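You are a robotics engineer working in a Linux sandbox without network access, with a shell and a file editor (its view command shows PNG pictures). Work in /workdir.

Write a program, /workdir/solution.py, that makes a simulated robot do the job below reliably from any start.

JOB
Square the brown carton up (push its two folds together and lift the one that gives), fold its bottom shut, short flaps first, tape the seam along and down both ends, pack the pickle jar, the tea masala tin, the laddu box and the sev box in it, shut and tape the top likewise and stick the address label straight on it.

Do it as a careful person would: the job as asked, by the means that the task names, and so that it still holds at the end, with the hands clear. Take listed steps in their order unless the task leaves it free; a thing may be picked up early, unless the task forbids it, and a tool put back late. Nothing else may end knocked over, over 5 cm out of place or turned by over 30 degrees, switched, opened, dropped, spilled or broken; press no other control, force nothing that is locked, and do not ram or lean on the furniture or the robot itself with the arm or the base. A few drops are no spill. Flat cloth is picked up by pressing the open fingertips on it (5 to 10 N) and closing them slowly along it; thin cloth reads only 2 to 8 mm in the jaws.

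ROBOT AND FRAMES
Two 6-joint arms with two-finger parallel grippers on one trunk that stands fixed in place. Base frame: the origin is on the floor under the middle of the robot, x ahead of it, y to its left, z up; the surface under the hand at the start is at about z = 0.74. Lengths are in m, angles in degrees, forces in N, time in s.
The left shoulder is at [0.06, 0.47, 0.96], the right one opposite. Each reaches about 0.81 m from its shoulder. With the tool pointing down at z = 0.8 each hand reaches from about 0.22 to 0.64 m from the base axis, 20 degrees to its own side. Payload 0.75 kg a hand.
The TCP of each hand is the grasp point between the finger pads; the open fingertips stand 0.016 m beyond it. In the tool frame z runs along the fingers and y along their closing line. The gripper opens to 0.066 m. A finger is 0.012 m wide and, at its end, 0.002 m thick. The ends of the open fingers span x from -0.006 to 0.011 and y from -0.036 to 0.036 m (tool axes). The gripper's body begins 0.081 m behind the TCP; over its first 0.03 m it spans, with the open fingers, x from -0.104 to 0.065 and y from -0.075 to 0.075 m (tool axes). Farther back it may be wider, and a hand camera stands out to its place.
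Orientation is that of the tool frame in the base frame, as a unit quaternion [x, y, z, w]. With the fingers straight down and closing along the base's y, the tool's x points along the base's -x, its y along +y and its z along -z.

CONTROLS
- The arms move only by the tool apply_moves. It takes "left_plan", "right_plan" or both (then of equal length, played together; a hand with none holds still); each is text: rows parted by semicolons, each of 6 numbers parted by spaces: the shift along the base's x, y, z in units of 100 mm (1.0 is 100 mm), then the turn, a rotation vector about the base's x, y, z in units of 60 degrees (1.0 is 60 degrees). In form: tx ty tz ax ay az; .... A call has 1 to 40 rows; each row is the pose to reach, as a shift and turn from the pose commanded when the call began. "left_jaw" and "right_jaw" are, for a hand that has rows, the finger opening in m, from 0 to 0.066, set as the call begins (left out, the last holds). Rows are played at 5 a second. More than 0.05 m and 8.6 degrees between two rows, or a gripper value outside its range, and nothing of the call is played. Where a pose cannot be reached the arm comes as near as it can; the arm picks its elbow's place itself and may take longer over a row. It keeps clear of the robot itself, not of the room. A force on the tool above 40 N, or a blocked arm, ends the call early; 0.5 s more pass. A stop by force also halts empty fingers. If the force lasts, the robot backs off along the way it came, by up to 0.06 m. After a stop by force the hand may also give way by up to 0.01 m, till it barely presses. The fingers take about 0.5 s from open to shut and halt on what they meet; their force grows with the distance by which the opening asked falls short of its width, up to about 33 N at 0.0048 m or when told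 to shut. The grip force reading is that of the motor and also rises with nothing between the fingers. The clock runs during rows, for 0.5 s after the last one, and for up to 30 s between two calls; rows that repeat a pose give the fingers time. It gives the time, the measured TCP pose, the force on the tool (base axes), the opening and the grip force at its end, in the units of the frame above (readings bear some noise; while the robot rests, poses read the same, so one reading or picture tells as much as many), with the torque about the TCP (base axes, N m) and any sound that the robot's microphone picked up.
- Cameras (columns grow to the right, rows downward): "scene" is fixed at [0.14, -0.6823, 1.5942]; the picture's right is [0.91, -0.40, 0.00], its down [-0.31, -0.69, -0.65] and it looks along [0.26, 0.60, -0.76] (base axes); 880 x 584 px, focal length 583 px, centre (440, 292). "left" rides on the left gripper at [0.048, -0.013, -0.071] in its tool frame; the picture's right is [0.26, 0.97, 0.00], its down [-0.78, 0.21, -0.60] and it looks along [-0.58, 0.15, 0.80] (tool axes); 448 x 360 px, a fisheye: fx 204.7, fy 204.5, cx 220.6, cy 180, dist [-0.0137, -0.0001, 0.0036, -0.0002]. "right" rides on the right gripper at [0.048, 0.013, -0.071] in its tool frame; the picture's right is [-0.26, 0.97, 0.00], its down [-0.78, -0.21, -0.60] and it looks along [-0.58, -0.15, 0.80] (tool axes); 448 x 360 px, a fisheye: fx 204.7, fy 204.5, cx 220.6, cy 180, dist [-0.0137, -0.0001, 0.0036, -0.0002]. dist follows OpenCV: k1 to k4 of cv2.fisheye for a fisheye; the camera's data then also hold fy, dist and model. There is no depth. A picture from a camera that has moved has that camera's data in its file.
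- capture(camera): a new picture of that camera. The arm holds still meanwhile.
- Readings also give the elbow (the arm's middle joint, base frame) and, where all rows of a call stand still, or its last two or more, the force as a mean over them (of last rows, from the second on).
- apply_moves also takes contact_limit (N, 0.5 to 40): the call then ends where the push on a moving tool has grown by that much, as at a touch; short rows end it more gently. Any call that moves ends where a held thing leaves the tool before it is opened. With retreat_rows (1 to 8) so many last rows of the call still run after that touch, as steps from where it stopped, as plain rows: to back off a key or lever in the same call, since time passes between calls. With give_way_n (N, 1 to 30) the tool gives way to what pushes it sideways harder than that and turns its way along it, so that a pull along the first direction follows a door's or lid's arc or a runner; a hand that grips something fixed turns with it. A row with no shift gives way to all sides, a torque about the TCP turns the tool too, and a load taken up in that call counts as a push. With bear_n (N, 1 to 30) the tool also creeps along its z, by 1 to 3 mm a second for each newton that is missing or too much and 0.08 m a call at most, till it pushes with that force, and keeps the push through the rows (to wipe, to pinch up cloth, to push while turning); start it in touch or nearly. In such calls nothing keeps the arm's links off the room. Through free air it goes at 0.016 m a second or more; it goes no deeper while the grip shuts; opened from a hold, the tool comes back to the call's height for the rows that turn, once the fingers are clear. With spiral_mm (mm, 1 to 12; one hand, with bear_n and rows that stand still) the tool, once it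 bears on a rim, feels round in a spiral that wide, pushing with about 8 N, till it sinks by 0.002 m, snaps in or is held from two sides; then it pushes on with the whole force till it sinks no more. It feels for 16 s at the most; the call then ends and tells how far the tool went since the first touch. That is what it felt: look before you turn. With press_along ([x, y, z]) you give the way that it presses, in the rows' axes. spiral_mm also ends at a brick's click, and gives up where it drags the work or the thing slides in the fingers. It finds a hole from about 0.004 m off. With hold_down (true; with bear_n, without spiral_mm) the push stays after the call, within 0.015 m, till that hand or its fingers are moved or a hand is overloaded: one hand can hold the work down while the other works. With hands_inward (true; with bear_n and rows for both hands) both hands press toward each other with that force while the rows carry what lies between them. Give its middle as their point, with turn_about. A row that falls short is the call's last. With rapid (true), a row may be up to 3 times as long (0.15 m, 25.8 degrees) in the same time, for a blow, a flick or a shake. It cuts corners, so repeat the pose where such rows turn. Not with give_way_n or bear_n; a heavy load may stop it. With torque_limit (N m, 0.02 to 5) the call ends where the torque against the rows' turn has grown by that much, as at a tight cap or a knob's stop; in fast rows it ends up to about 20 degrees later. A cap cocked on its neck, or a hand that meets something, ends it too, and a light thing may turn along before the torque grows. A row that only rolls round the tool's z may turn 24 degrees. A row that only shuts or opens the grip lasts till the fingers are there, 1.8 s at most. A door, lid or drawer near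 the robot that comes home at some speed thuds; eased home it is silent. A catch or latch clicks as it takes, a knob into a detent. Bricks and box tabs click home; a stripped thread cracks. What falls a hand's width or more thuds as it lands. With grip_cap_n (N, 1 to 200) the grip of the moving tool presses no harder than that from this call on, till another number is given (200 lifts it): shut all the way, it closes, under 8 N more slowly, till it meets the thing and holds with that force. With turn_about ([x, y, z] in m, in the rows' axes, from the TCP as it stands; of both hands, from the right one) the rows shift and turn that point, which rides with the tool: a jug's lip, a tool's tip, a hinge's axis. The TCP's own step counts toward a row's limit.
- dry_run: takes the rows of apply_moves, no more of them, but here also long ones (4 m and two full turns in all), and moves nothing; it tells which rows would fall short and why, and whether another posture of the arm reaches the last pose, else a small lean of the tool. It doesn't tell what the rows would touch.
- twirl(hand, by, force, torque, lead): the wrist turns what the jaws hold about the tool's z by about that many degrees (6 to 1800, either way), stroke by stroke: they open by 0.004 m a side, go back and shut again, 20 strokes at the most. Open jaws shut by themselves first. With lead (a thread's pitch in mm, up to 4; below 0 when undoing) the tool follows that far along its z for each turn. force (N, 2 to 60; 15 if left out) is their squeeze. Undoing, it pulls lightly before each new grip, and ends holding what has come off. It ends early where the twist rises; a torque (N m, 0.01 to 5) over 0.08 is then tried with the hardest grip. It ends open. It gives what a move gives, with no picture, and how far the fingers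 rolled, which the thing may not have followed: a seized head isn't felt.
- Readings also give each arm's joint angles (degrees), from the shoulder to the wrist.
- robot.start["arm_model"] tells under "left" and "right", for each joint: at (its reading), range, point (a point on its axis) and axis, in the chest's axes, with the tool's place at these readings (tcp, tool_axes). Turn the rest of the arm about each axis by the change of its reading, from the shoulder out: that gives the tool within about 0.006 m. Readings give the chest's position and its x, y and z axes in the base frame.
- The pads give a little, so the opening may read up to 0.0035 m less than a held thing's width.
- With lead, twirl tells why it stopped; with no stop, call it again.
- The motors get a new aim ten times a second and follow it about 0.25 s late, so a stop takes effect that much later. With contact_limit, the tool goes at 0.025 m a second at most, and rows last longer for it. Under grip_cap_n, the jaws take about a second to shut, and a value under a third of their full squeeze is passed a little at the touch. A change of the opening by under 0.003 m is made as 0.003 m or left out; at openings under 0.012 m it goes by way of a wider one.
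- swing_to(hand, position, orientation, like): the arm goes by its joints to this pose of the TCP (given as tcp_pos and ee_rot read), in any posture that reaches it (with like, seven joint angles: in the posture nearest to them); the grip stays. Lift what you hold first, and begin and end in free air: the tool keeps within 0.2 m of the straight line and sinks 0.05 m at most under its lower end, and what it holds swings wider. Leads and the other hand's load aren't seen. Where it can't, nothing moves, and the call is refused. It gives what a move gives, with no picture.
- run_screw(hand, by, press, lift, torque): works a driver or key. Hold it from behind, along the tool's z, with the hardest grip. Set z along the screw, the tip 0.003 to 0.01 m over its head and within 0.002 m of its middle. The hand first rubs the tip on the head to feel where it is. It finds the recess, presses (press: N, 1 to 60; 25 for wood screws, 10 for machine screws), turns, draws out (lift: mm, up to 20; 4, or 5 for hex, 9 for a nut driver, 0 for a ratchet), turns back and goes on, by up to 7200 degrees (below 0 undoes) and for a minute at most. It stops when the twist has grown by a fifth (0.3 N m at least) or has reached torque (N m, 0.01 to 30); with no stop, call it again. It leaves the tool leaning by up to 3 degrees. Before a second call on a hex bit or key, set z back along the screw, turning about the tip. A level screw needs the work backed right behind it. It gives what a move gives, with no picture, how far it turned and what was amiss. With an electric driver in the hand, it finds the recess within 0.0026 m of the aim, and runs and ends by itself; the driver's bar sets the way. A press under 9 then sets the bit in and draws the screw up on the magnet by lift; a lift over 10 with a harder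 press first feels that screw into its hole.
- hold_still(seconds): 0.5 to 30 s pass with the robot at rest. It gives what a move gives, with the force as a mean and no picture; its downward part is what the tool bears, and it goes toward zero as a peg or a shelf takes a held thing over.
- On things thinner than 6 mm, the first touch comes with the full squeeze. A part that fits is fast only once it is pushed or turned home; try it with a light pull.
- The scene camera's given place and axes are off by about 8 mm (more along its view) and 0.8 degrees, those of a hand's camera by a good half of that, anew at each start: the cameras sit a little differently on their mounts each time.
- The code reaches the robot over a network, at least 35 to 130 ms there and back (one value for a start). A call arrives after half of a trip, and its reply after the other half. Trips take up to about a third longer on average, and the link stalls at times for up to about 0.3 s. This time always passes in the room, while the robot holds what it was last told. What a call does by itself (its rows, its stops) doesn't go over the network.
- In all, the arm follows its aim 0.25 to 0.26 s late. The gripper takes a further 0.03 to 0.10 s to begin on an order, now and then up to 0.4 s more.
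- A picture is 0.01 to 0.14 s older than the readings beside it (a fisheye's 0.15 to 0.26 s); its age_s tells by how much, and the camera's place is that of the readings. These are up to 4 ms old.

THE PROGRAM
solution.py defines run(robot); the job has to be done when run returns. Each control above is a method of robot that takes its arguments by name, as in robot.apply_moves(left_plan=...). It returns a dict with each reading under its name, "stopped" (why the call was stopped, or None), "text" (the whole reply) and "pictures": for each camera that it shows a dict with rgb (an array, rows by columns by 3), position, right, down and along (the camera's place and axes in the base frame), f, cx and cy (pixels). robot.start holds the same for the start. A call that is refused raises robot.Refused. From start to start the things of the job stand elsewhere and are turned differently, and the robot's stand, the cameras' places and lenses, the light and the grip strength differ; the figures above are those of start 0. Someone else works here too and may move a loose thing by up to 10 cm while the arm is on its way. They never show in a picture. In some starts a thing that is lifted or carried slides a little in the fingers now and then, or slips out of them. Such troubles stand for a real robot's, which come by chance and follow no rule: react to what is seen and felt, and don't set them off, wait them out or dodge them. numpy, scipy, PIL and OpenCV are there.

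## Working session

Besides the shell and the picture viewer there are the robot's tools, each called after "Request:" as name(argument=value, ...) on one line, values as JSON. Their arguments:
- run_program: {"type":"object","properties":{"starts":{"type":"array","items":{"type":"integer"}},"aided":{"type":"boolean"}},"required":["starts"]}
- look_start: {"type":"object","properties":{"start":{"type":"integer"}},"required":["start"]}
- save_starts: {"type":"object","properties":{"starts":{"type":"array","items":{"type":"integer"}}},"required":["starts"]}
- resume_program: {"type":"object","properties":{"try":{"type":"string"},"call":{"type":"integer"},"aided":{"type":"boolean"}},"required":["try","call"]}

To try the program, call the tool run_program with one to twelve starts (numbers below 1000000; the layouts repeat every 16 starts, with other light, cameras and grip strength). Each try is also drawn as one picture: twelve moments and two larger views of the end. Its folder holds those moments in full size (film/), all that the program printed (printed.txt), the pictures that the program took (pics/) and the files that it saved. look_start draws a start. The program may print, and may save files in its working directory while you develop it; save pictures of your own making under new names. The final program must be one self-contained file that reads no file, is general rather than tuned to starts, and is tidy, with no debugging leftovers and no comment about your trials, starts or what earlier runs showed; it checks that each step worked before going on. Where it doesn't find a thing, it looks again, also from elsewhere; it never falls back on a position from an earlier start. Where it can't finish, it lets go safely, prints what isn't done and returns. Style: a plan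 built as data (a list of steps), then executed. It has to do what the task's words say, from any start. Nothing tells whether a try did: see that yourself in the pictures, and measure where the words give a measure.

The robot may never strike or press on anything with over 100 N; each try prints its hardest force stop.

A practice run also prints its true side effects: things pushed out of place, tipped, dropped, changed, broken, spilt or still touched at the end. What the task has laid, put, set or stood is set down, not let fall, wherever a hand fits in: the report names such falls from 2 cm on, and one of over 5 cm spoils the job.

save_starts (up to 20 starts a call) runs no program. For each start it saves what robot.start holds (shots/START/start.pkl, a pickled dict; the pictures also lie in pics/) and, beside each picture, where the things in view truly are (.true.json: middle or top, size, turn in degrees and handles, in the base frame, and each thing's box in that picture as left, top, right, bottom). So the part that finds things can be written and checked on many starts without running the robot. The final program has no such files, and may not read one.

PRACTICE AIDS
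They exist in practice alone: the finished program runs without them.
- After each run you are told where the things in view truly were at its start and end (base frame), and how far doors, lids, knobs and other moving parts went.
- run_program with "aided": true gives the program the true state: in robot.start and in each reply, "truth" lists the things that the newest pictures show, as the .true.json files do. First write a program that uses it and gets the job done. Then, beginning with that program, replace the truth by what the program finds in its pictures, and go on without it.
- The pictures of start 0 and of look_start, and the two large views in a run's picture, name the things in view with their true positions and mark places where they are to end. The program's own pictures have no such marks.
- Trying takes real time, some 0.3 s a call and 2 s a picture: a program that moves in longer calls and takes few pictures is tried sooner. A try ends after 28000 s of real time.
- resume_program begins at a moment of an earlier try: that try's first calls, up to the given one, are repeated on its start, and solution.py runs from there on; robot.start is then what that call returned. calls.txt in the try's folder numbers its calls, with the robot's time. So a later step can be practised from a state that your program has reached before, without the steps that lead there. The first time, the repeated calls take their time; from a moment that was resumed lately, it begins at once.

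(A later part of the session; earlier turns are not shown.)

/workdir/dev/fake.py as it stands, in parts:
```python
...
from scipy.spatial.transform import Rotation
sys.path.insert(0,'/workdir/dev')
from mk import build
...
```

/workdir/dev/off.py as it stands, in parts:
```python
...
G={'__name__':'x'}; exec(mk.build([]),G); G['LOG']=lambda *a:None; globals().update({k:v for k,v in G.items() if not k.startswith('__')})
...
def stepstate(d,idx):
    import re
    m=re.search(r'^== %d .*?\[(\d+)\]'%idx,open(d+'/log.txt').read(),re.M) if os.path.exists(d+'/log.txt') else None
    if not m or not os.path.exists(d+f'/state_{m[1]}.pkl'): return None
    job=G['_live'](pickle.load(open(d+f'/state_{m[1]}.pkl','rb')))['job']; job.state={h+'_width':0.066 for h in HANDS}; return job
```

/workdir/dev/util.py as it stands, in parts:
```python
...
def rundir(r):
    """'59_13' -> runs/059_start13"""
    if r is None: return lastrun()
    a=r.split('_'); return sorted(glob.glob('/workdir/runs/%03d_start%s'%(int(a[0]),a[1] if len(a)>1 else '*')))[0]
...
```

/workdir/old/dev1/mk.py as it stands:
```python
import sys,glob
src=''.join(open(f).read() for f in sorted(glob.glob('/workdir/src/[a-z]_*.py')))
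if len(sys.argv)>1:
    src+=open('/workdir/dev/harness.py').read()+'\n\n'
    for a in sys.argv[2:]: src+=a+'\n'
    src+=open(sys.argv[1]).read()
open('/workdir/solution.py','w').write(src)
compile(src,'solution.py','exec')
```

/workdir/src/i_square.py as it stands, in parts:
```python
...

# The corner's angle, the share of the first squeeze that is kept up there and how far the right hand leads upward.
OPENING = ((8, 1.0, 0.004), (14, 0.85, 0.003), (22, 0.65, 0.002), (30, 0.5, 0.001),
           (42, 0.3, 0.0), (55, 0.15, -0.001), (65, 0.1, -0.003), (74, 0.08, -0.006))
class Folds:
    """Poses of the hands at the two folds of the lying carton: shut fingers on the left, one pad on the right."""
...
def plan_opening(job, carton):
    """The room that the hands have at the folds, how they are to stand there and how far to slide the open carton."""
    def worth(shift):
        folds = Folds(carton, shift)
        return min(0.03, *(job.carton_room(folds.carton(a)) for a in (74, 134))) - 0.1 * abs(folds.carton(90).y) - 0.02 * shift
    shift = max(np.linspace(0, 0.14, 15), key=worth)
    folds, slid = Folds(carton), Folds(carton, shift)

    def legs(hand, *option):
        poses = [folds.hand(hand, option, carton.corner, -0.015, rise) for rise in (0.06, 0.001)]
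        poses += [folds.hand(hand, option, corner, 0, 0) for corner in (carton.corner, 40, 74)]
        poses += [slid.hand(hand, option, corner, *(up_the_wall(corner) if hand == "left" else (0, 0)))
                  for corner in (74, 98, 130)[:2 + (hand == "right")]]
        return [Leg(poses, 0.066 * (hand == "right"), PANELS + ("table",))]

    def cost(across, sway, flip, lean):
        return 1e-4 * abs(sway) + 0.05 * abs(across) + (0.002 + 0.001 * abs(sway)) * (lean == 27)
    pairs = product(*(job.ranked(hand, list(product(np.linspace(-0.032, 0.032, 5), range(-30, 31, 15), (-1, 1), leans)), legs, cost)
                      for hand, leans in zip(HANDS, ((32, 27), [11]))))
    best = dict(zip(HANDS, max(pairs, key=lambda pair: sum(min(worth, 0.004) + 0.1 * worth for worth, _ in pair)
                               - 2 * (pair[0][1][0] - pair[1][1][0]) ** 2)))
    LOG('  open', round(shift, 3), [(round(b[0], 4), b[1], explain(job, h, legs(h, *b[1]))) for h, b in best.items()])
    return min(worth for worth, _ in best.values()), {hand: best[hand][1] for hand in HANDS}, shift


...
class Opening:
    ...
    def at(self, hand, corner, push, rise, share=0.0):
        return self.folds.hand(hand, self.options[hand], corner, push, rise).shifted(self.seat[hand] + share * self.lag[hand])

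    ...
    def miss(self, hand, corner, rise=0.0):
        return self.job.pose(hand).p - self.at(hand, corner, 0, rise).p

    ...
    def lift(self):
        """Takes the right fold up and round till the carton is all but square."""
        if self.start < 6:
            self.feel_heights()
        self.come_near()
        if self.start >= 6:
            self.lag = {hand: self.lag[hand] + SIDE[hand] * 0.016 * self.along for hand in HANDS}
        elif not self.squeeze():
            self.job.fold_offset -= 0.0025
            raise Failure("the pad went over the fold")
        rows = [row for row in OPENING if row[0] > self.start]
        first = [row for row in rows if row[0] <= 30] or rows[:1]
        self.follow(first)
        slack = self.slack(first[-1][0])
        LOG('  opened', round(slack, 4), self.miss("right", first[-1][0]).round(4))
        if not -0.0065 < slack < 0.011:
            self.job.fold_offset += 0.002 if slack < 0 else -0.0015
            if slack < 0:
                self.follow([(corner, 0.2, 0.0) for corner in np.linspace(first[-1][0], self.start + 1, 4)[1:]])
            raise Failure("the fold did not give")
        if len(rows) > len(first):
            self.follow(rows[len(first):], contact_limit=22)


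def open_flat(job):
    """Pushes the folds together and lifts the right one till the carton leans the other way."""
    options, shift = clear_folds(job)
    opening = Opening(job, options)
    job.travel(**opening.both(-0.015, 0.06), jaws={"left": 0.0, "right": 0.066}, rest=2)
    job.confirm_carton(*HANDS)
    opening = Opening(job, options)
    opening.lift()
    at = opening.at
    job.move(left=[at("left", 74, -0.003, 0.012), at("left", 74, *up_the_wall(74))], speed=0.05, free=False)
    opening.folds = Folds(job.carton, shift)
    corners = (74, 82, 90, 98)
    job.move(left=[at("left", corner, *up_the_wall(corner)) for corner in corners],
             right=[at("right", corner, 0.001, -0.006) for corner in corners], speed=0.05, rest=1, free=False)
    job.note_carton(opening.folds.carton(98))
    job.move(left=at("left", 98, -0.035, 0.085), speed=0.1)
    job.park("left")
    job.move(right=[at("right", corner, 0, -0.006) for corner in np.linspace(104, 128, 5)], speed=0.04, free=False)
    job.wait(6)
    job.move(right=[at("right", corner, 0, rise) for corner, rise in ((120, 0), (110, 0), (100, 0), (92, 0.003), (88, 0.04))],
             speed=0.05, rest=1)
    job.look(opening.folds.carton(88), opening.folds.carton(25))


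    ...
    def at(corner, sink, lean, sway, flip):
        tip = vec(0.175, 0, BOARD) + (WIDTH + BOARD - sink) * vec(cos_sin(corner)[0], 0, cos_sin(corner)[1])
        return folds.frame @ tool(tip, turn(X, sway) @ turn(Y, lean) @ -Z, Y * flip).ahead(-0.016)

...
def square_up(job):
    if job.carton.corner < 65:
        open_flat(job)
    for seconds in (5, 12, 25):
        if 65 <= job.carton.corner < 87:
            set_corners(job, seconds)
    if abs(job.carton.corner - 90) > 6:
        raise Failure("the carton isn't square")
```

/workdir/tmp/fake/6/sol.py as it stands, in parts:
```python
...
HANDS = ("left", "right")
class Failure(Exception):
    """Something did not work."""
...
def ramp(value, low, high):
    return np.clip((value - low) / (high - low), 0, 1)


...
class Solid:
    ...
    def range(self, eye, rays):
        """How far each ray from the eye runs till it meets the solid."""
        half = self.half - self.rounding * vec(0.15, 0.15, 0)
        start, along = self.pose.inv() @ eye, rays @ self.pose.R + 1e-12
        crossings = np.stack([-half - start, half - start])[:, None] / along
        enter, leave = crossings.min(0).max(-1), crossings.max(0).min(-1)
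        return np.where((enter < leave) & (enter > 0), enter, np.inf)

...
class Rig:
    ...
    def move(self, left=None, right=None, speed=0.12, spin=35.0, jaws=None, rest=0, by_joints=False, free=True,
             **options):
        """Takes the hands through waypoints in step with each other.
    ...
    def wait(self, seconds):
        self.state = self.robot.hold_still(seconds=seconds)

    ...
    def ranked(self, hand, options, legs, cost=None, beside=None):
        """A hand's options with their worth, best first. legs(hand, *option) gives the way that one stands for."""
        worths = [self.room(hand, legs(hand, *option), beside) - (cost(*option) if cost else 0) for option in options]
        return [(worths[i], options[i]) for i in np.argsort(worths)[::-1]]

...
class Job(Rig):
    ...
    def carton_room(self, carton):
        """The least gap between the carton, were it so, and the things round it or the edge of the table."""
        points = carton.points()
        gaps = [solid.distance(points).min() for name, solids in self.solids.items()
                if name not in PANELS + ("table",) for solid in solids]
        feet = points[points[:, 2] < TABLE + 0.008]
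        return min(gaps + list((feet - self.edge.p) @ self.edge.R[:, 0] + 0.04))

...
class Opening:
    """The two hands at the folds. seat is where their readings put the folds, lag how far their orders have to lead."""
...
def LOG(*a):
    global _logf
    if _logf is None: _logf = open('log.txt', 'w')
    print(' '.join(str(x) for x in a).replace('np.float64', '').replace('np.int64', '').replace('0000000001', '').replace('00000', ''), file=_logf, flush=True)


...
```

```bash
cd /workdir; for d in runs/08[1-5]_start*; do echo "$d: $(awk '/^== 2 /,/^== 3 /' $d/log.txt | awk '/^  open /{o=$0; gsub(/[()]/,"",o)} /track/{for(i=1;i<=NF;i++) if($i=="true") t=$(i+1)" "$(i+2)" "$(i+3)" "$(i+4); if(f){r=p" -> "t; f=0}; p=t} /opened/{f=1} END{split(o,a,","); split(o,b," "); print r, "| shift", b[2], "R", a[8], a[9]}' | cut -c1-150)"; done; sed -n 1,400p src/c_rig.py
```

```text
runs/081_start0: (497 -59 -87.8 th2.0 -> (493 -7 -87.9 th83.0 | shift 0.01 R  -0.032  15
runs/081_start10: (412 -140 -71.8 th2.0 -> (394 -78 -72.5 th83.3 | shift 0.0 R  0.032  -15
runs/081_start11: (481 -112 -92.8 th2.0 -> (485 -49 -91.9 th85.4 | shift 0.0 R  -0.032  0
runs/081_start12: (445 71 -86.6 th2.0 -> (460 30 -84.4 th83.1 | shift 0.11 R  -0.032  15
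runs/081_start14: (435 8 -103.8 th2.0 -> (440 3 -103.8 th85.6 | shift 0.07 R  0.032  0
runs/081_start2: (426 91 -62.0 th2.0 -> (433 86 -57.1 th80.3 | shift 0.07 R  0.032  30
runs/081_start3: (425 -80 -89.9 th2.0 -> (423 -49 -89.2 th84.8 | shift 0.03 R  -0.032  0
runs/081_start4: (380 8 -79.5 th2.0 -> (384 -8 -78.4 th81.6 | shift 0.08 R  -0.032  15
runs/081_start6: (448 -17 -98.6 th2.0 -> (444 -47 -98.3 th86.5 | shift 0.1 R  0.0  0
runs/081_start9: (406 -15 -64.6 th2.0 -> (402 -4 -64.4 th84.1 | shift 0.05 R  0.0  0
runs/082_start2:  | shift  R  
runs/083_start1: (425 -20 -91.1 th2.0 -> (427 -21 -89.7 th78.5 | shift 0.06 R  -0.032  0
runs/083_start11: (481 -112 -93.2 th2.0 -> (486 -52 -93.2 th86.8 | shift 0.0 R  -0.032  0
runs/083_start12: (445 71 -86.4 th2.0 -> (449 25 -85.4 th79.6 | shift 0.11 R  -0.032  30
runs/083_start13: (379 -69 -72.9 th2.0 -> (372 -49 -73.6 th84.5 | shift 0.04 R  -0.016  0
runs/083_start14: (435 8 -103.8 th2.0 -> (439 7 -103.9 th86.7 | shift 0.07 R  0.032  0
runs/083_start15: (415 -77 -89.8 th2.0 -> (418 -15 -90.6 th88.3 | shift 0.0 R  -0.032  0
runs/083_start3: (425 -80 -89.9 th2.0 -> (426 -46 -88.9 th84.2 | shift 0.03 R  -0.032  0
runs/083_start5: (410 -33 -86.8 th2.0 -> (407 -34 -86.3 th83.2 | shift 0.06 R  -0.032  0
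runs/083_start6: (448 -17 -98.6 th2.0 -> (446 -47 -98.5 th86.1 | shift 0.1 R  0.0  0
runs/083_start7: (419 -29 -95.6 th2.0 -> (424 -4 -95.1 th89.5 | shift 0.04 R  -0.032  0
runs/083_start8: (424 20 -89.9 th2.0 -> (421 -4 -91.0 th86.3 | shift 0.09 R  0.016  15
runs/084_start32: (498 -56 -88.4 th2.0 -> (494 -5 -89.8 th84.5 | shift 0.01 R  -0.032  15
runs/084_start34: (426 91 -62.0 th2.0 -> (432 88 -56.1 th83.1 | shift 0.07 R  0.032  30
runs/084_start35: (425 -80 -90.0 th2.0 -> (425 -48 -89.4 th82.9 | shift 0.03 R  -0.032  0
runs/084_start36: (385 30 -81.0 th27.5 -> (394 -16 -79.5 th76.5 | shift 0.09 R  -0.032  0
runs/084_start37: (410 -33 -86.8 th2.0 -> (406 -33 -86.8 th85.3 | shift 0.06 R  -0.032  0
runs/084_start38: (448 -17 -98.6 th2.0 -> (444 -40 -97.0 th77.3 | shift 0.1 R  0.0  0
runs/084_start39: (419 -30 -95.5 th2.0 -> (419 -6 -95.5 th83.5 | shift 0.04 R  -0.032  0
runs/084_start41: (403 -5 -66.2 th2.0 -> (400 0 -65.4 th81.7 | shift 0.06 R  0.0  0
runs/084_start42: (412 -140 -71.9 th2.0 -> (394 -81 -69.9 th83.6 | shift 0.0 R  0.032  -15
runs/084_start44: (445 71 -86.5 th2.0 -> (449 30 -83.8 th77.1 | shift 0.11 R  -0.032  30
runs/084_start45: (381 -74 -72.0 th2.0 -> (378 -51 -69.3 th81.9 | shift 0.04 R  0.016  -30
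runs/084_start46: (435 8 -103.9 th2.0 -> (437 9 -103.2 th85.8 | shift 0.07 R  0.032  0
runs/085_start33: (425 -19 -91.0 th2.0 -> (425 -15 -90.1 th78.2 | shift 0.06 R  -0.032  0
runs/085_start38: (448 -17 -98.6 th2.0 -> (447 -45 -97.8 th83.8 | shift 0.1 R  0.0  0
runs/085_start40: (425 20 -90.1 th2.0 -> (427 5 -89.5 th85.4 | shift 0.08 R  0.016  15
runs/085_start43: (483 -108 -92.1 th2.0 -> (488 -40 -91.6 th84.1 | shift 0.0 R  -0.032  0
runs/085_start44: (445 72 -86.1 th2.0 -> (447 26 -85.9 th76.6 | shift 0.11 R  -0.032  30
runs/085_start45: (381 -73 -73.0 th2.0 -> (371 -41 -72.9 th83.5 | shift 0.03 R  0.0  0
runs/085_start47: (415 -77 -89.7 th2.0 -> (419 -13 -92.4 th88.9 | shift 0.0 R  -0.032  0
runs/085_start48: (512 -23 -94.2 th2.0 -> (510 -12 -93.2 th75.3 | shift 0.05 R  -0.016  15
runs/085_start49: (425 -20 -91.1 th2.0 -> (426 -15 -90.7 th88.8 | shift 0.06 R  -0.032  0
runs/085_start52: (384 24 -82.1 th2.0 -> (387 14 -83.0 th77.6 | shift 0.09 R  -0.032  15
runs/085_start58: (412 -139 -71.8 th2.0 -> (348 -118 -78.2 th99.2 | shift 0.0 R  0.032  -15
runs/085_start61: (382 -74 -73.1 th2.0 -> (373 -33 -71.4 th83.5 | shift 0.02 R  0.0  0


def friction_band(q):
    """How far each joint's order must lead its angle, in degrees, to move it backward and forward."""
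    lever = (np.linalg.norm(UPPER_ARM) * np.sin(np.radians(q[1] + 11.2)) + FOREARM * np.sin(np.radians(q[1] + q[2]))) / 0.55
    half = vec(0.25, 0.4 + 1.0 * lever, 0.55, 0.22, 0.3, 0.2)
    middle = vec(0, -0.6 * lever, 0, 0, 0, 0)
    return middle - half, middle + half


AMPLE, CRAMPED = 0.02, -0.008

# A part of a hand's way: its poses, the opening of its jaws, the things its fingers may meet and those left out of account.
Leg = namedtuple("Leg", "poses width touch ignore", defaults=[(), ()])


class Rig:
    """Moves the two arms along paths given in true coordinates, and takes pictures."""

    def __init__(self, robot):
        self.robot = robot
        self.state = robot.start
        self.errors = {hand: ArmErrors(hand) for hand in HANDS}
        self.aim, self.wish, self.lead = {}, {}, {hand: np.zeros(6) for hand in HANDS}
        self.load = {hand: np.zeros((0, 4)) for hand in HANDS}
        self.solids = {"table": [block((0.7, 0, TABLE - 0.1), (1.04, 2.0, 0.2))],
                       "trunk": [block((-0.1, 0, 0.63), (0.55, 1.4, 0.41))],
                       "leaflet": [block((0.1, 0, 0.15), (0.2, 0.5, 0.34)).placed(Pose((0.61, 0, TABLE), turn(Y, 30)))]}
        for hand in HANDS:
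            self.sync(hand)

    def read(self, hand):
        return Pose(self.state[hand + "_tcp_pos"], Rotation.from_quat(self.state[hand + "_ee_rot"]).as_matrix())

    def joints(self, hand):
        return np.delete(np.array(self.state[hand + "_joint angles"], float), 2)

    def width(self, hand):
        return self.state[hand + "_width"]

    def force(self, hand):
        return np.array(self.state[hand + "_ft_force"], float)

    def pose(self, hand):
        """Where the tool truly is."""
        return self.errors[hand].true_pose(self.read(hand), self.joints(hand))

    def true_joints(self, hand):
        return self.wish[hand] + self.errors[hand].values[:6]

    def goal(self, hand):
        """Where the tool was last told to be."""
        return chain(hand, self.true_joints(hand))[2]

    def sync(self, hand):
        """Takes the arm's present place as the one it was told, so that the next move makes up for the rest."""
        self.wish[hand] = joints_for(hand, self.read(hand))[0]
        self.aim[hand] = chain(hand, self.wish[hand] + self.lead[hand])[2]

    def move(self, left=None, right=None, speed=0.12, spin=35.0, jaws=None, rest=0, by_joints=False, free=True,
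             **options):
        """Takes the hands through waypoints in step with each other.

        free names the hands that end in free air (True: all that move)."""
        ways = {hand: [way] if isinstance(way, Pose) else list(way)
                for hand, way in zip(HANDS, (left, right)) if way is not None}
        free = list(ways) if free is True else free or ()
        for hand in jaws or ():
            ways.setdefault(hand, [self.goal(hand)])
        count = max(len(way) for way in ways.values())
        ways = {hand: [self.goal(hand)] + way + [way[-1]] * (count - len(way)) for hand, way in ways.items()}
        rows = self._orders(self._paced(ways, min(speed / 5, 0.04), min(spin / 5, 7.0), by_joints))
        rows += [rows[-1]] * rest
        options.update({hand + "_jaw": float(np.clip(width, 0, 0.066)) for hand, width in (jaws or {}).items()})
        size = int(np.ceil(len(rows) / np.ceil(len(rows) / 40)))
        for first in range(0, len(rows), size):
            self._play(rows[first:first + size], options)
        LOG('   mv', self.robot.n, *[(h[0], (self.goal(h).to(self.pose(h)) * np.repeat([1000, 57.3], 3)).round(0).astype(int).tolist(), self.force(h).round(0).astype(int).tolist()) for h in ways])
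        for hand in free:
            self.sync(hand)

    def wait(self, seconds):
        self.state = self.robot.hold_still(seconds=seconds)

    def balls(self, hand, angles=None, width=None):
        """The balls that cover an arm and its load at each of a series of true joint angles."""
        angles = [self.true_joints(hand)] if angles is None else angles
        on_tool = np.r_[self.load[hand], hand_balls(hand, self.width(hand) if width is None else width)]
        return np.array([arm_balls(hand, q, on_tool) for q in angles])

    def gaps(self, balls, touch=(), ignore=()):
        """For each set of balls, its least gap to the things in the room. Fingers and load may touch some of them."""
        least = np.full(len(balls), 1.0)
        for name, solids in self.solids.items():
            part = balls[:, -BEHIND_FINGERS:] if name in touch else balls
            for solid in solids if name not in ignore else ():
                least = np.minimum(least, (solid.distance(part[..., :3]) - part[..., 3]).min(1))
        return least

    def leeway(self, hand, angles):
        """How many degrees true joint angles, and their readings, keep from the joints' limits."""
        both = np.array([angles, angles - self.errors[hand].values[:6]])
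        return min((both - JOINT_RANGE[:, 0]).min(), (JOINT_RANGE[:, 1] - both).min())

    def ease(self, hand, poses):
        """The joint angles along poses, and how far they keep from all limits, reckoned as a length."""
        angles, spare = (np.array(part) for part in zip(*(joints_for(hand, pose) for pose in poses)))
        limits = min(self.leeway(hand, angles) - 2, angles[:, 4].min() - 15, 60 - np.abs(np.diff(angles, axis=0)).max(initial=0))
        return angles, min(0.6 * (spare.min() - 0.004), 0.002 * limits)

    def sweep(self, hand, leg):
        return self.balls(hand, self.ease(hand, leg.poses)[0], leg.width)

    def room(self, hand, legs, beside=None):
        """The least gap that an arm keeps along legs: to things, to its own limits and to the balls beside it."""
        least = AMPLE
        for leg in legs:
            angles, slack = self.ease(hand, leg.poses)
            if slack < 0:
                return slack - 0.1
            balls = self.balls(hand, angles, leg.width)
            least = min(least, slack, self.gaps(balls, leg.touch, leg.ignore).min())
            if beside is not None:
                least = min(least, apart(balls[:, None], beside).min() - 0.012)
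        return least - 0.002 * np.abs(angles[:, [3, 5]]).max() / 90

    def ranked(self, hand, options, legs, cost=None, beside=None):
        """A hand's options with their worth, best first. legs(hand, *option) gives the way that one stands for."""
        worths = [self.room(hand, legs(hand, *option), beside) - (cost(*option) if cost else 0) for option in options]
        return [(worths[i], options[i]) for i in np.argsort(worths)[::-1]]

    def choose(self, hand, options, legs, cost=None, beside=None):
        """The option that leaves a hand most room, beside the other arm as it stands or as given."""
        beside = self.balls(other(hand)) if beside is None else beside
        worth, option = self.ranked(hand, list(options), legs, cost, beside)[0]
        LOG('  choose', caller(), hand, round(worth, 4), option, explain(self, hand, legs(hand, *option), beside))
        if worth + (cost(*option) if cost else 0) < CRAMPED:
            raise Failure(f"the {hand} hand has no room")
        return option

    def best_pair(self, options, legs, cost=None):
        """The most room that both hands can have, also between them on their last legs, and the options that give it."""
        options = options if isinstance(options, dict) else dict.fromkeys(HANDS, list(options))
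        best = [[(worth, option, self.sweep(hand, legs(hand, *option)[-1]))
                 for worth, option in self.ranked(hand, list(options[hand]), legs, cost)[:30]] for hand in HANDS]

        def least(a, b):
            return min(a[0], b[0], apart(a[2], b[2]).min() - 0.012)
        pair = max(product(*best), key=lambda pair: least(*pair) + 0.1 * (pair[0][0] + pair[1][0]))
        LOG('  choose', caller(), round(least(*pair), 4), [(round(p[0], 4), p[1], explain(self, h, legs(h, *p[1]))) for h, p in zip(HANDS, pair)])
        return least(*pair), {hand: choice[1] for hand, choice in zip(HANDS, pair)}

    def choose_pair(self, options, legs, cost=None):
        room, pair = self.best_pair(options, legs, cost)
        if room < CRAMPED:
            raise Failure("the hands have no room")
        return pair

    def back_off(self, *hands):
        """Takes hands a short way out of what they are at: backward and upward, as far as there is room for that."""
        def legs(hand, *direction):
            return [Leg([self.goal(hand).shifted(distance * unit(direction)) for distance in (0.02, 0.045)], self.width(hand))]
        ways = {}
        for hand in hands:
            usual = unit(Z - self.goal(hand).R[:, 2])
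            directions = [tuple(usual)] + [way for way in product((-1, 0, 1), (-1, 0, 1), (0, 0.5, 1.5)) if any(way)]
            best = self.ranked(hand, directions, legs, lambda *way: -0.01 * unit(way) @ usual, self.balls(other(hand)))[0][1]
            ways[hand] = legs(hand, *best)[0].poses[-1]
        self.move(**ways, speed=0.1)

    def travel(self, left=None, right=None, jaws=None, speed=0.25, spin=42.0, rest=0):
        """Takes the hands through free air to poses, round whatever stands in the way."""
        targets = {hand: pose for hand, pose in zip(HANDS, (left, right)) if pose is not None}
        widths = {hand: (jaws or {}).get(hand, self.width(hand)) for hand in HANDS}
        ends = {hand: (self.true_joints(hand), joints_for(hand, targets[hand])[0] if hand in targets
                       else self.true_joints(hand)) for hand in HANDS}
        for margin in (0.022, 0.01):
            for routes in self._routes(ends, widths, margin):
                LOG('  narrow route') if margin < 0.02 else None
                ways = {hand: [chain(hand, q)[2] for q in routes[hand][1:]] for hand in targets}
                return self.move(**ways, jaws=jaws, speed=speed * min(1, 60 * margin), spin=spin, rest=rest, by_joints=True)
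        raise Failure("there is no free way for the " + " and ".join(targets) + " arm")

    def _routes(self, ends, widths, margin):
        """Series of joint angles from start to end for both arms that keep clear of everything."""
        dice = np.random.default_rng(0)

        def sweep(hand, route):
            share = np.linspace(0, 1, 13)[:, None]
            return self.balls(hand, np.concatenate([a + share * (b - a) for a, b in zip(route, route[1:])]), widths[hand])

        def clear(gaps, *sweeps):
            strides = sum(np.linalg.norm(np.diff(balls[:, -BEHIND_FINGERS - 1], axis=0), axis=1) for balls in sweeps)
            gain = 5.5 * margin * np.r_[0, np.cumsum(strides)]
            first, last = (min(0.7 * gap, gap - 0.003) for gap in gaps[[0, -1]])
            return (gaps >= np.minimum(np.minimum(first + gain, last + gain[-1] - gain), margin)).all()

        def detours(hand):
            def stretch(q):
                return np.linalg.norm((chain(hand, q)[0][3] - shoulder(hand))[:2])
            start, end = ends[hand]
            farthest = max(0.47, stretch(start), stretch(end)) if len(self.load[hand]) else np.inf
            yield [start, start + (end - start) / 3, end + (start - end) / 3, end]
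            if np.abs(end - start).max() > 1.0:
                for size in np.linspace(0.03, 0.25, 150):
                    vias = []
                    for q, far in ((start, end), (end, start)):
                        pose = chain(hand, q + dice.uniform(0, 0.3) * (far - q) * dice.integers(2))[2]
                        pose = pose.shifted(size * (dice.normal(size=3) * 0.4 + Z * dice.random())).ahead(-size * dice.random())
                        angles, slack = self.ease(hand, [pose])
                        vias += [angles[0]] if slack > 0.016 and stretch(angles[0]) < farthest else []
                    if len(vias) == 2:
                        yield [start, *vias, end]

        found = {hand: [] for hand in HANDS}
        sources = {hand: detours(hand) for hand in HANDS}
        for _ in range(150):
            for hand in HANDS:
                route = next(sources[hand], None)
                balls = None if route is None else sweep(hand, route)
                if route is not None and clear(self.gaps(balls), balls):
                    found[hand].append((route, balls))
                    for partner, others in found[other(hand)][:6]:
                        if clear(apart(balls, others) - 0.015, balls, others):
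                            yield {hand: route, other(hand): partner}

    def _paced(self, ways, stride, swing, by_joints):
        """True joint angles at even paces along the ways."""
        dense = {hand: [way[0]] for hand, way in ways.items()}
        for hand, way in ways.items():
            q = self.true_joints(hand)
            for b in way[1:]:
                start, q = q, joints_for(hand, b)[0]
                parts = np.linspace(0, 1, 25)[1:] if by_joints else [1.0]
                dense[hand] += [chain(hand, start + t * (q - start))[2] if t < 1 else b for t in parts]
        costs = np.max([[max(a.gap(b)[0] / stride, a.gap(b)[1] / swing, 1e-6) for a, b in zip(way, way[1:])]
                        for way in dense.values()], axis=0)
        clock = np.r_[0, np.cumsum(costs)]
        ticks = np.linspace(0, clock[-1], int(np.ceil(clock[-1])) + 1)[1:]
        paces = {hand: [self.true_joints(hand)] for hand in ways}
        for place in np.interp(ticks, clock, np.arange(len(clock))):
            for hand, way in dense.items():
                i = min(int(place), len(way) - 2)
                pose = way[i].nudged((place - i) * way[i].to(way[i + 1]))
                q, spare = joints_for(hand, pose)
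                if spare < 0.001 or self.leeway(hand, q) < 0 or np.abs(q - paces[hand][-1]).max() > 45:
                    LOG('   path', hand, q.round(0), round(spare, 4))
                    raise Failure(f"the {hand} arm can't follow its path")
                paces[hand].append(q)
        return paces

    def _orders(self, paces):
        """Rows of (pose to order, angles wished, lead), with each joint led by what its friction takes."""
        rows = [{hand: (self.aim[hand], self.wish[hand], self.lead[hand]) for hand in paces}]
        for k in range(1, len(next(iter(paces.values())))):
            row = {}
            for hand, angles in paces.items():
                wish = angles[k] - self.errors[hand].values[:6]
                lead = np.clip(rows[-1][hand][2] + 4 * (angles[k] - angles[k - 1]), *friction_band(wish))
                row[hand] = (chain(hand, wish + lead)[2], wish, lead)
            last = rows[-1]
            parts = int(np.max([np.array(last[hand][0].gap(row[hand][0])) / (0.048, 8.3) for hand in row])) + 1
            rows += [{hand: (last[hand][0].nudged(t * last[hand][0].to(row[hand][0])), *row[hand][1:]) for hand in row}
                     for t in np.arange(1, parts + 1) / parts]
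        return rows[1:]

    def _play(self, rows, options):
        """Plays rows, and goes on after those that fall only a little short."""
        scale, shortfall = np.repeat([10.0, 3 / np.pi], 3), 0.0
        while rows:
            plans = {hand + "_plan": ";".join(" ".join(f"{v:.5f}" for v in self.aim[hand].to(row[hand][0]) * scale)
                                              for row in rows) for hand in rows[0]}
            self.state = self.robot.apply_moves(**plans, **options)
            short = re.search(r"out of reach.*?row (\d+).*?short by ([\d.]+) m", self.state["text"])
            LOG('   short', self.robot.n, len(rows), short[0][46:]) if short else None
            played, shortfall = (int(short[1]), shortfall + float(short[2])) if short else (len(rows), shortfall)
            stopped = self.state["stopped"] or ("out of reach" if shortfall > 0.025 else None)
            for hand, last in rows[played - 1].items():
                self.aim[hand], self.wish[hand], self.lead[hand] = last
                if stopped:
                    self.lead[hand] = np.zeros(6)
                    self.sync(hand)
            if stopped:
                raise (Slipped if "left the tool" in stopped else Failure)("a move was " + stopped.split(";")[0])
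            rows = rows[played:]

    def view(self, camera):
        view = View(self.robot.capture(camera=camera)["pictures"][camera])
        if camera in HANDS:
            view.read, view.joints = view.pose, self.joints(camera)
            view.pose = self.errors[camera].true_camera(view.read, view.joints)
        for hand in HANDS:
            q = self.joints(hand) + self.errors[hand].values[:6]
            view.hide(arm_balls(hand, q, hand_balls(hand, self.width(hand))) + (0, 0, 0, 0.004))
        return view
```

```bash
cd /workdir; cat > /tmp/e.py <<'E'
import sys; sys.path.insert(0,'/workdir/dev'); from ed import sub
sub('i_square.py', '''    pairs = product(*(job.ranked(hand, list(product(np.linspace(-0.032, 0.032, 5), range(-30, 31, 15), (-1, 1), leans)), legs, cost)
                      for hand, leans in zip(HANDS, ((32, 27), [11]))))''',
'''    options = {"left": product(np.linspace(-0.032, 0.032, 5), range(-30, 31, 15), (-1, 1), (32, 27)),
               "right": product(np.linspace(-SPAN, SPAN, 5), range(-30, 31, 15), (-1, 1), [11])}
    pairs = product(*(job.ranked(hand, list(options[hand]), legs, cost) for hand in HANDS))''')
sub('i_square.py', "# The corner's angle, the share", "SPAN = 0.032\n# The corner's angle, the share")
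E
python3 /tmp/e.py; cat > /tmp/t.py <<'E'
from off import *
import off, sys
span=float(sys.argv[1]); off.G['SPAN']=span
runs='85_48 85_49 84_34 84_35 85_52 84_37 85_38 84_39 85_40 84_41 85_58 85_43 85_44 85_45 84_46 85_47'.split()
for r in runs:
    job=stepstate(rundir(r),2)
    out=[]
    for distance in (0, -0.02, 0.02, -0.035, 0.035, -0.05, 0.05):
        carton = Folds(job.carton, distance).carton(job.carton.corner)
        if not distance or job.carton_room(carton) > min(0.005, job.carton_room(job.carton)):
            p = plan_opening(job, carton)
            out.append((distance, round(p[0]*1000,1), tuple(round(float(v),3) for v in p[1]['left'][:2]), tuple(round(float(v),3) for v in p[1]['right'][:2])))
            if p[0] > (0.005 if distance else -0.003): break
    best=max(out,key=lambda o:o[1]+4*(o[0]==0))
    print(r,'first',out[0][1],'best',best,flush=True)
E
cd dev; (PYTHONPATH=/workdir/dev:$PYTHONPATH python3 /tmp/t.py 0.032 > /tmp/o1.txt & PYTHONPATH=/workdir/dev:$PYTHONPATH python3 /tmp/t.py 0.018 > /tmp/o2.txt; wait); paste /tmp/o1.txt /tmp/o2.txt | column -t -s$'\t'
```

```text
bash: column: command not found
```

```bash
paste /tmp/o1.txt /tmp/o2.txt | sed 's/np.float64//g; s/[()]//g'
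```

```text
85_48 first -23.8 best -0.05, 8.2, 0.0, 0.0, 0.0, 0.0	85_48 first -23.9 best -0.05, 8.2, 0.0, 0.0, 0.0, 0.0
85_49 first 17.0 best 0, 17.0, -0.032, 0.0, -0.032, 0.0	85_49 first 14.6 best 0, 14.6, -0.016, 0.0, -0.018, 0.0
84_34 first 3.7 best 0, 3.7, 0.0, 30.0, 0.032, 30.0	84_34 first -1.2 best 0, -1.2, 0.0, 30.0, 0.0, 15.0
84_35 first 9.2 best 0, 9.2, -0.032, 0.0, -0.032, 0.0	84_35 first 6.6 best 0, 6.6, -0.016, 0.0, -0.018, 0.0
85_52 first -4.0 best -0.02, 8.2, -0.032, -15.0, -0.032, 15.0	85_52 first -7.4 best -0.035, 2.4, -0.032, -15.0, -0.018, 0.0
84_37 first 6.8 best 0, 6.8, -0.032, 0.0, -0.032, 0.0	84_37 first 5.5 best 0, 5.5, -0.016, 0.0, -0.018, 0.0
85_38 first 19.0 best 0, 19.0, 0.0, 0.0, 0.0, 0.0	85_38 first 19.0 best 0, 19.0, 0.0, 0.0, 0.0, 0.0
84_39 first 7.1 best 0, 7.1, -0.032, 15.0, -0.032, 0.0	84_39 first 7.1 best 0, 7.1, -0.032, 15.0, -0.018, 0.0
85_40 first 5.0 best 0, 5.0, 0.032, -30.0, 0.016, 15.0	85_40 first 5.0 best 0, 5.0, 0.032, -30.0, 0.009, 15.0
84_41 first 13.9 best 0, 13.9, -0.016, -15.0, 0.0, 0.0	84_41 first 11.6 best 0, 11.6, -0.016, -15.0, -0.009, -15.0
85_58 first 11.0 best 0, 11.0, 0.032, -15.0, 0.032, -15.0	85_58 first 5.5 best 0, 5.5, 0.016, -15.0, 0.018, -30.0
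85_43 first -16.8 best -0.05, 14.3, 0.032, 0.0, 0.032, 0.0	85_43 first -22.2 best -0.05, 14.3, 0.032, 0.0, 0.018, 0.0
85_44 first -6.4 best -0.02, -0.5, -0.032, 0.0, -0.032, 15.0	85_44 first -15.0 best -0.02, -2.2, -0.016, 0.0, -0.018, 30.0
85_45 first -3.2 best -0.02, 8.3, -0.032, -15.0, -0.032, 0.0	85_45 first -4.5 best -0.02, 7.3, -0.032, -15.0, -0.018, 0.0
84_46 first 3.7 best 0, 3.7, 0.032, -15.0, 0.032, 0.0	84_46 first 3.7 best 0, 3.7, 0.032, -15.0, 0.018, 0.0
85_47 first 2.5 best 0, 2.5, 0.016, -30.0, -0.032, 0.0	85_47 first 1.7 best 0, 1.7, 0.032, -30.0, -0.009, 15.0
```

```bash
cd /workdir; cat > /tmp/e.py <<'E'
import sys; sys.path.insert(0,'/workdir/dev'); from ed import sub
sub('i_square.py', "SPAN = 0.032\n", "")
sub('i_square.py', "np.linspace(-SPAN, SPAN, 5)", "np.linspace(-0.02, 0.02, 5)")
sub('i_square.py', '''    """The room that the hands have at the folds, how they are to stand there and how far to slide the open carton."""''',
'''    """The room that the hands have at the folds, how they are to stand there and how far to slide the open carton.

    The pad keeps well away from the ends of its fold, where it could lodge in the slit between two flaps."""''')
sub('i_square.py', "for corner in (74, 98, 130)[:2", "for corner in (74, 98, 134)[:2")
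sub('i_square.py', "rows = [row for row in OPENING if row[0] > self.start]", "rows = [row for row in OPENING if row[0] > self.start] or OPENING[-1:]")
sub('i_square.py', '''    job.wait(6)
    job.move(right=[at("right", corner, 0, rise) for corner, rise in ((120, 0), (110, 0), (100, 0), (92, 0.003), (88, 0.04))],
             speed=0.05, rest=1)
''', '''    ridden_up = opening.miss("right", 128, -0.006)[2]
    job.move(right=at("right", 128 + 7 * ramp(ridden_up, 0.002, 0.012), 0, -0.006), speed=0.04, free=False)
    job.wait(6)
    way_back = ((120, 0, 0), (110, 0, 0), (100, 0, 0), (92, 0, 0.003), (88, -0.012, 0.04))
    job.move(right=[at("right", *place) for place in way_back], speed=0.05, rest=1)
''')
sub('i_square.py', '''    if job.carton.corner < 65:
        open_flat(job)
    for seconds in (5, 12, 25):
        if 65 <= job.carton.corner < 87:''', '''    if job.carton.corner < 80:
        open_flat(job)
    for seconds in (5, 12, 25):
        if 72 <= job.carton.corner < 87:''')
E
python3 /tmp/e.py; cat dev/mk.py; ls dev; cat dev/harness.py | head -120
```

```text
# mk.py final | mk.py [key=value ...] [file.py]   (keys: try, call, last, truth, once)
import sys,glob,re
def build(args):
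    src=''.join(open(f).read() for f in sorted(glob.glob('/workdir/src/[a-z]_*.py')))
    if args==['final']: return re.sub(r'(?m)^ *LOG\(.*\n','',src)
    opt={k:(int(v) if v.isdigit() else v) for k,v in (a.split('=') for a in args if '=' in a)}
    src+=f'\n\nOPT = {opt!r}\n'+open('/workdir/dev/harness.py').read()
    for a in args:
        if a.endswith('.py'): src+='\n\n'+open(a).read()
    return src
if __name__=='__main__':
    src=build(sys.argv[1:]); compile(src,'solution.py','exec'); open('/workdir/solution.py','w').write(src)
allfake.sh
e_nopin.py
ed.py
ends.py
fails
fake.py
harness.py
lay2.py
layouts.pkl
lg
mk.py
mklay.py
off.py
rl.py
show.py
summ.sh
t_col.py
t_ev.py
t_find.py
t_fk.py
t_fl.py
t_fl2.py
t_fv.py
t_gun.py
t_gun2.py
t_hug.py
t_k.py
t_lay.py
t_spread.py
t_station.py
t_station2.py
t_tape.py
t_things.py
t_track.py
util.py
v


# ================= dev harness (not in the final program)
import pickle, json, time, traceback, os, sys
np.set_printoptions(precision=4, suppress=True, linewidth=200)
OPT = globals().get('OPT', {})
FAKE = globals().get('FAKE')
if 'at' in OPT:
    for _item in str(OPT['at']).split(','):
        _run, _start, _call = _item.split('_')
        if os.getcwd().endswith('_start' + _start): OPT.update({'try': f'{int(_run):03d}_start{_start}', 'call': int(_call)})


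class Spy:
    def __init__(self, robot):
        self._r, self.start, self.Refused = robot, robot.start, robot.Refused
        self.n = OPT.get('call', 0); self.last = robot.start
        self.truth = {t['name']: t for t in robot.start.get('truth', [])}; self.fresh = []
        self.f = open('log.pkl', 'wb'); self.tag = ''

    def __getattr__(self, name):
        def call(**kw):
            self.n += 1
            r = getattr(self._r, name)(**kw)
            if 'time_s' in r and 'left_tcp_pos' in r: self.last = r
            self.fresh = r.get('truth', []) or []
            for t in self.fresh: self.truth[t['name']] = t
            pickle.dump(dict(n=self.n, name=name, kw=kw, reply={k: v for k, v in r.items() if k != 'pictures'}, tag=self.tag,
                             state={k: v for k, v in self.last.items() if k not in ('pictures', 'text', 'truth', 'arm_model')}), self.f)
            self.f.flush()
            if r.get('stopped'): LOG(f'  [{self.n}] stopped:', r['stopped'])
            if r.get('heard'): LOG(f'  [{self.n}] heard', r['heard'])
            return r
        return call


_logf = None


def LOG(*a):
    global _logf
    if _logf is None: _logf = open('log.txt', 'w')
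    print(' '.join(str(x) for x in a).replace('np.float64', '').replace('np.int64', '').replace('0000000001', '').replace('00000', ''), file=_logf, flush=True)


def _plain(o):
    if isinstance(o, Carton): return {'__carton__': [float(x) for x in o]}
    if isinstance(o, dict): return {k: _plain(v) for k, v in o.items()}
    if isinstance(o, (list, tuple)): return type(o)(_plain(v) for v in o)
    if hasattr(o, '__dict__') and type(o).__name__ in globals() and not isinstance(o, np.ndarray):
        d = {k: _plain(v) for k, v in o.__dict__.items() if k not in ('robot', 'state', 'colours', 'murk', 'evidences', 'views')}
        return {'__cls__': type(o).__name__, **d, **({'evidences': {}} if isinstance(o, View) else {})}
    return o


def _live(o):
    if isinstance(o, dict):
        if '__carton__' in o: return Carton(*o['__carton__'])
        d = {k: _live(v) for k, v in o.items() if k != '__cls__'}
        if '__cls__' in o:
            if 'cylinder' in d: d['rounding'] = d['half'][0] if d.pop('cylinder') else 0.0
            obj = object.__new__(globals()[o['__cls__']]); obj.__dict__.update(d); return obj
        return d
    if isinstance(o, (list, tuple)): return type(o)(_live(v) for v in o)
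    return o


def keep(kind, n, **things):
    if FAKE: return
    os.makedirs('v', exist_ok=True); pickle.dump(_plain(things), open(f'v/{n:04d}_{kind}.pkl', 'wb'))


_oldview = Rig.view


def _view(self, camera):
    v = _oldview(self, camera); v.n = self.robot.n; v.camera = camera
    v.truth = list(self.robot.fresh)
    if not FAKE:
        os.makedirs('v', exist_ok=True); pickle.dump(_plain(v), open(f'v/{self.robot.n:04d}_{camera}.pkl', 'wb'))
    return v


Rig.view = _view


def true_carton(T, guess):
    """Carton in the canonical frame nearest to guess, from a truth list; also the tilt that it can't express."""
    T = {t['name'].replace('brown carton', '').strip(): t for t in T if 'brown carton' in t['name']}
    th = T['left wall']['now'] if 'left wall' in T else 180 - T['back wall']['now'] if 'back wall' in T else None
    if th is None: return None, 0
    c, s = cos_sin(th)
    W = {'front': vec(-0.07 * c, 0.07 * s + 0.002, 0), 'back': vec(0.07 * c, -0.07 * s - 0.002, 0),
         'left': vec(-0.105 - 0.002 * s, -0.002 * c, 0), 'right': vec(0.105 + 0.002 * s, 0.002 * c, 0)}
    out = []
    for n, t in T.items():
        w = n.split()
        if n == '': out.append((W['front'], t['centre']))
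        elif w[-1] == 'wall': out.append((W[w[0]], t['centre']))
        elif w[-1] == 'flap': out.append((W[w[0]] + Z * (0.048 if w[0] in ('front', 'back') else 0.044) * (1 if w[1] == 'top' else -1), t['pivot']))
    if len(out) < 4: return None, 0
    a, b = np.array([o[0] for o in out]), np.array([o[1] for o in out])
    R = Rotation.align_vectors(b - b.mean(0), a - a.mean(0))[0].as_matrix(); p = b.mean(0) - R @ a.mean(0)
    if guess.under > 45: end, names = 'top', ('back', 'front', 'left', 'right'); th = 180 - th
    else: end, names = 'bottom', ('front', 'back', 'left', 'right'); R = R @ turn(X, 180)
    roll = np.degrees(np.arctan2(R[2, 1], R[2, 2])); snapped = 90.0 * round(roll / 90)
    flaps = [T.get(f'{n} {end} flap', {}).get('now', g) for n, g in zip(names, guess[4:8])]
    return Carton(p[0], p[1], heading(R[:, 0]), th, *flaps, snapped, guess.under), np.hypot(roll - snapped, np.degrees(R[2, 0]))


def explain(job, hand, legs, beside=None):
    out = []
    for k, leg in enumerate(legs):
        angles, slack = job.ease(hand, leg.poses)
        spare = [joints_for(hand, p)[1] for p in leg.poses]
        out.append((slack, f'L{k} reach@{np.argmin(spare)}' if abs(min(spare) - 0.004 - slack) < 1e-9 else f'L{k} joints {angles.min(0).round()}..{angles.max(0).round()}'))
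        balls = job.balls(hand, angles, leg.width)
        for name, solids in job.solids.items():
            if name in leg.ignore: continue
            f = balls.shape[1] - BEHIND_FINGERS if name in leg.touch else 0
```

```bash
cd /workdir; cat > /tmp/p.py <<'E'
if int(os.getcwd().split('_start')[-1]) in (65, 68, 70):
    _at, _sc = Opening.at, set_corners
    Opening.at = lambda self, hand, corner, *a: _at(self, hand, min(corner, 119) if self.job.attempt == 0 else corner, *a)
    def set_corners(job, seconds):
        if job.attempt == 0: raise Failure('forced')
        _sc(job, seconds)
E
python3 dev/mk.py last=2 /tmp/p.py
```

```text
(no output)
```

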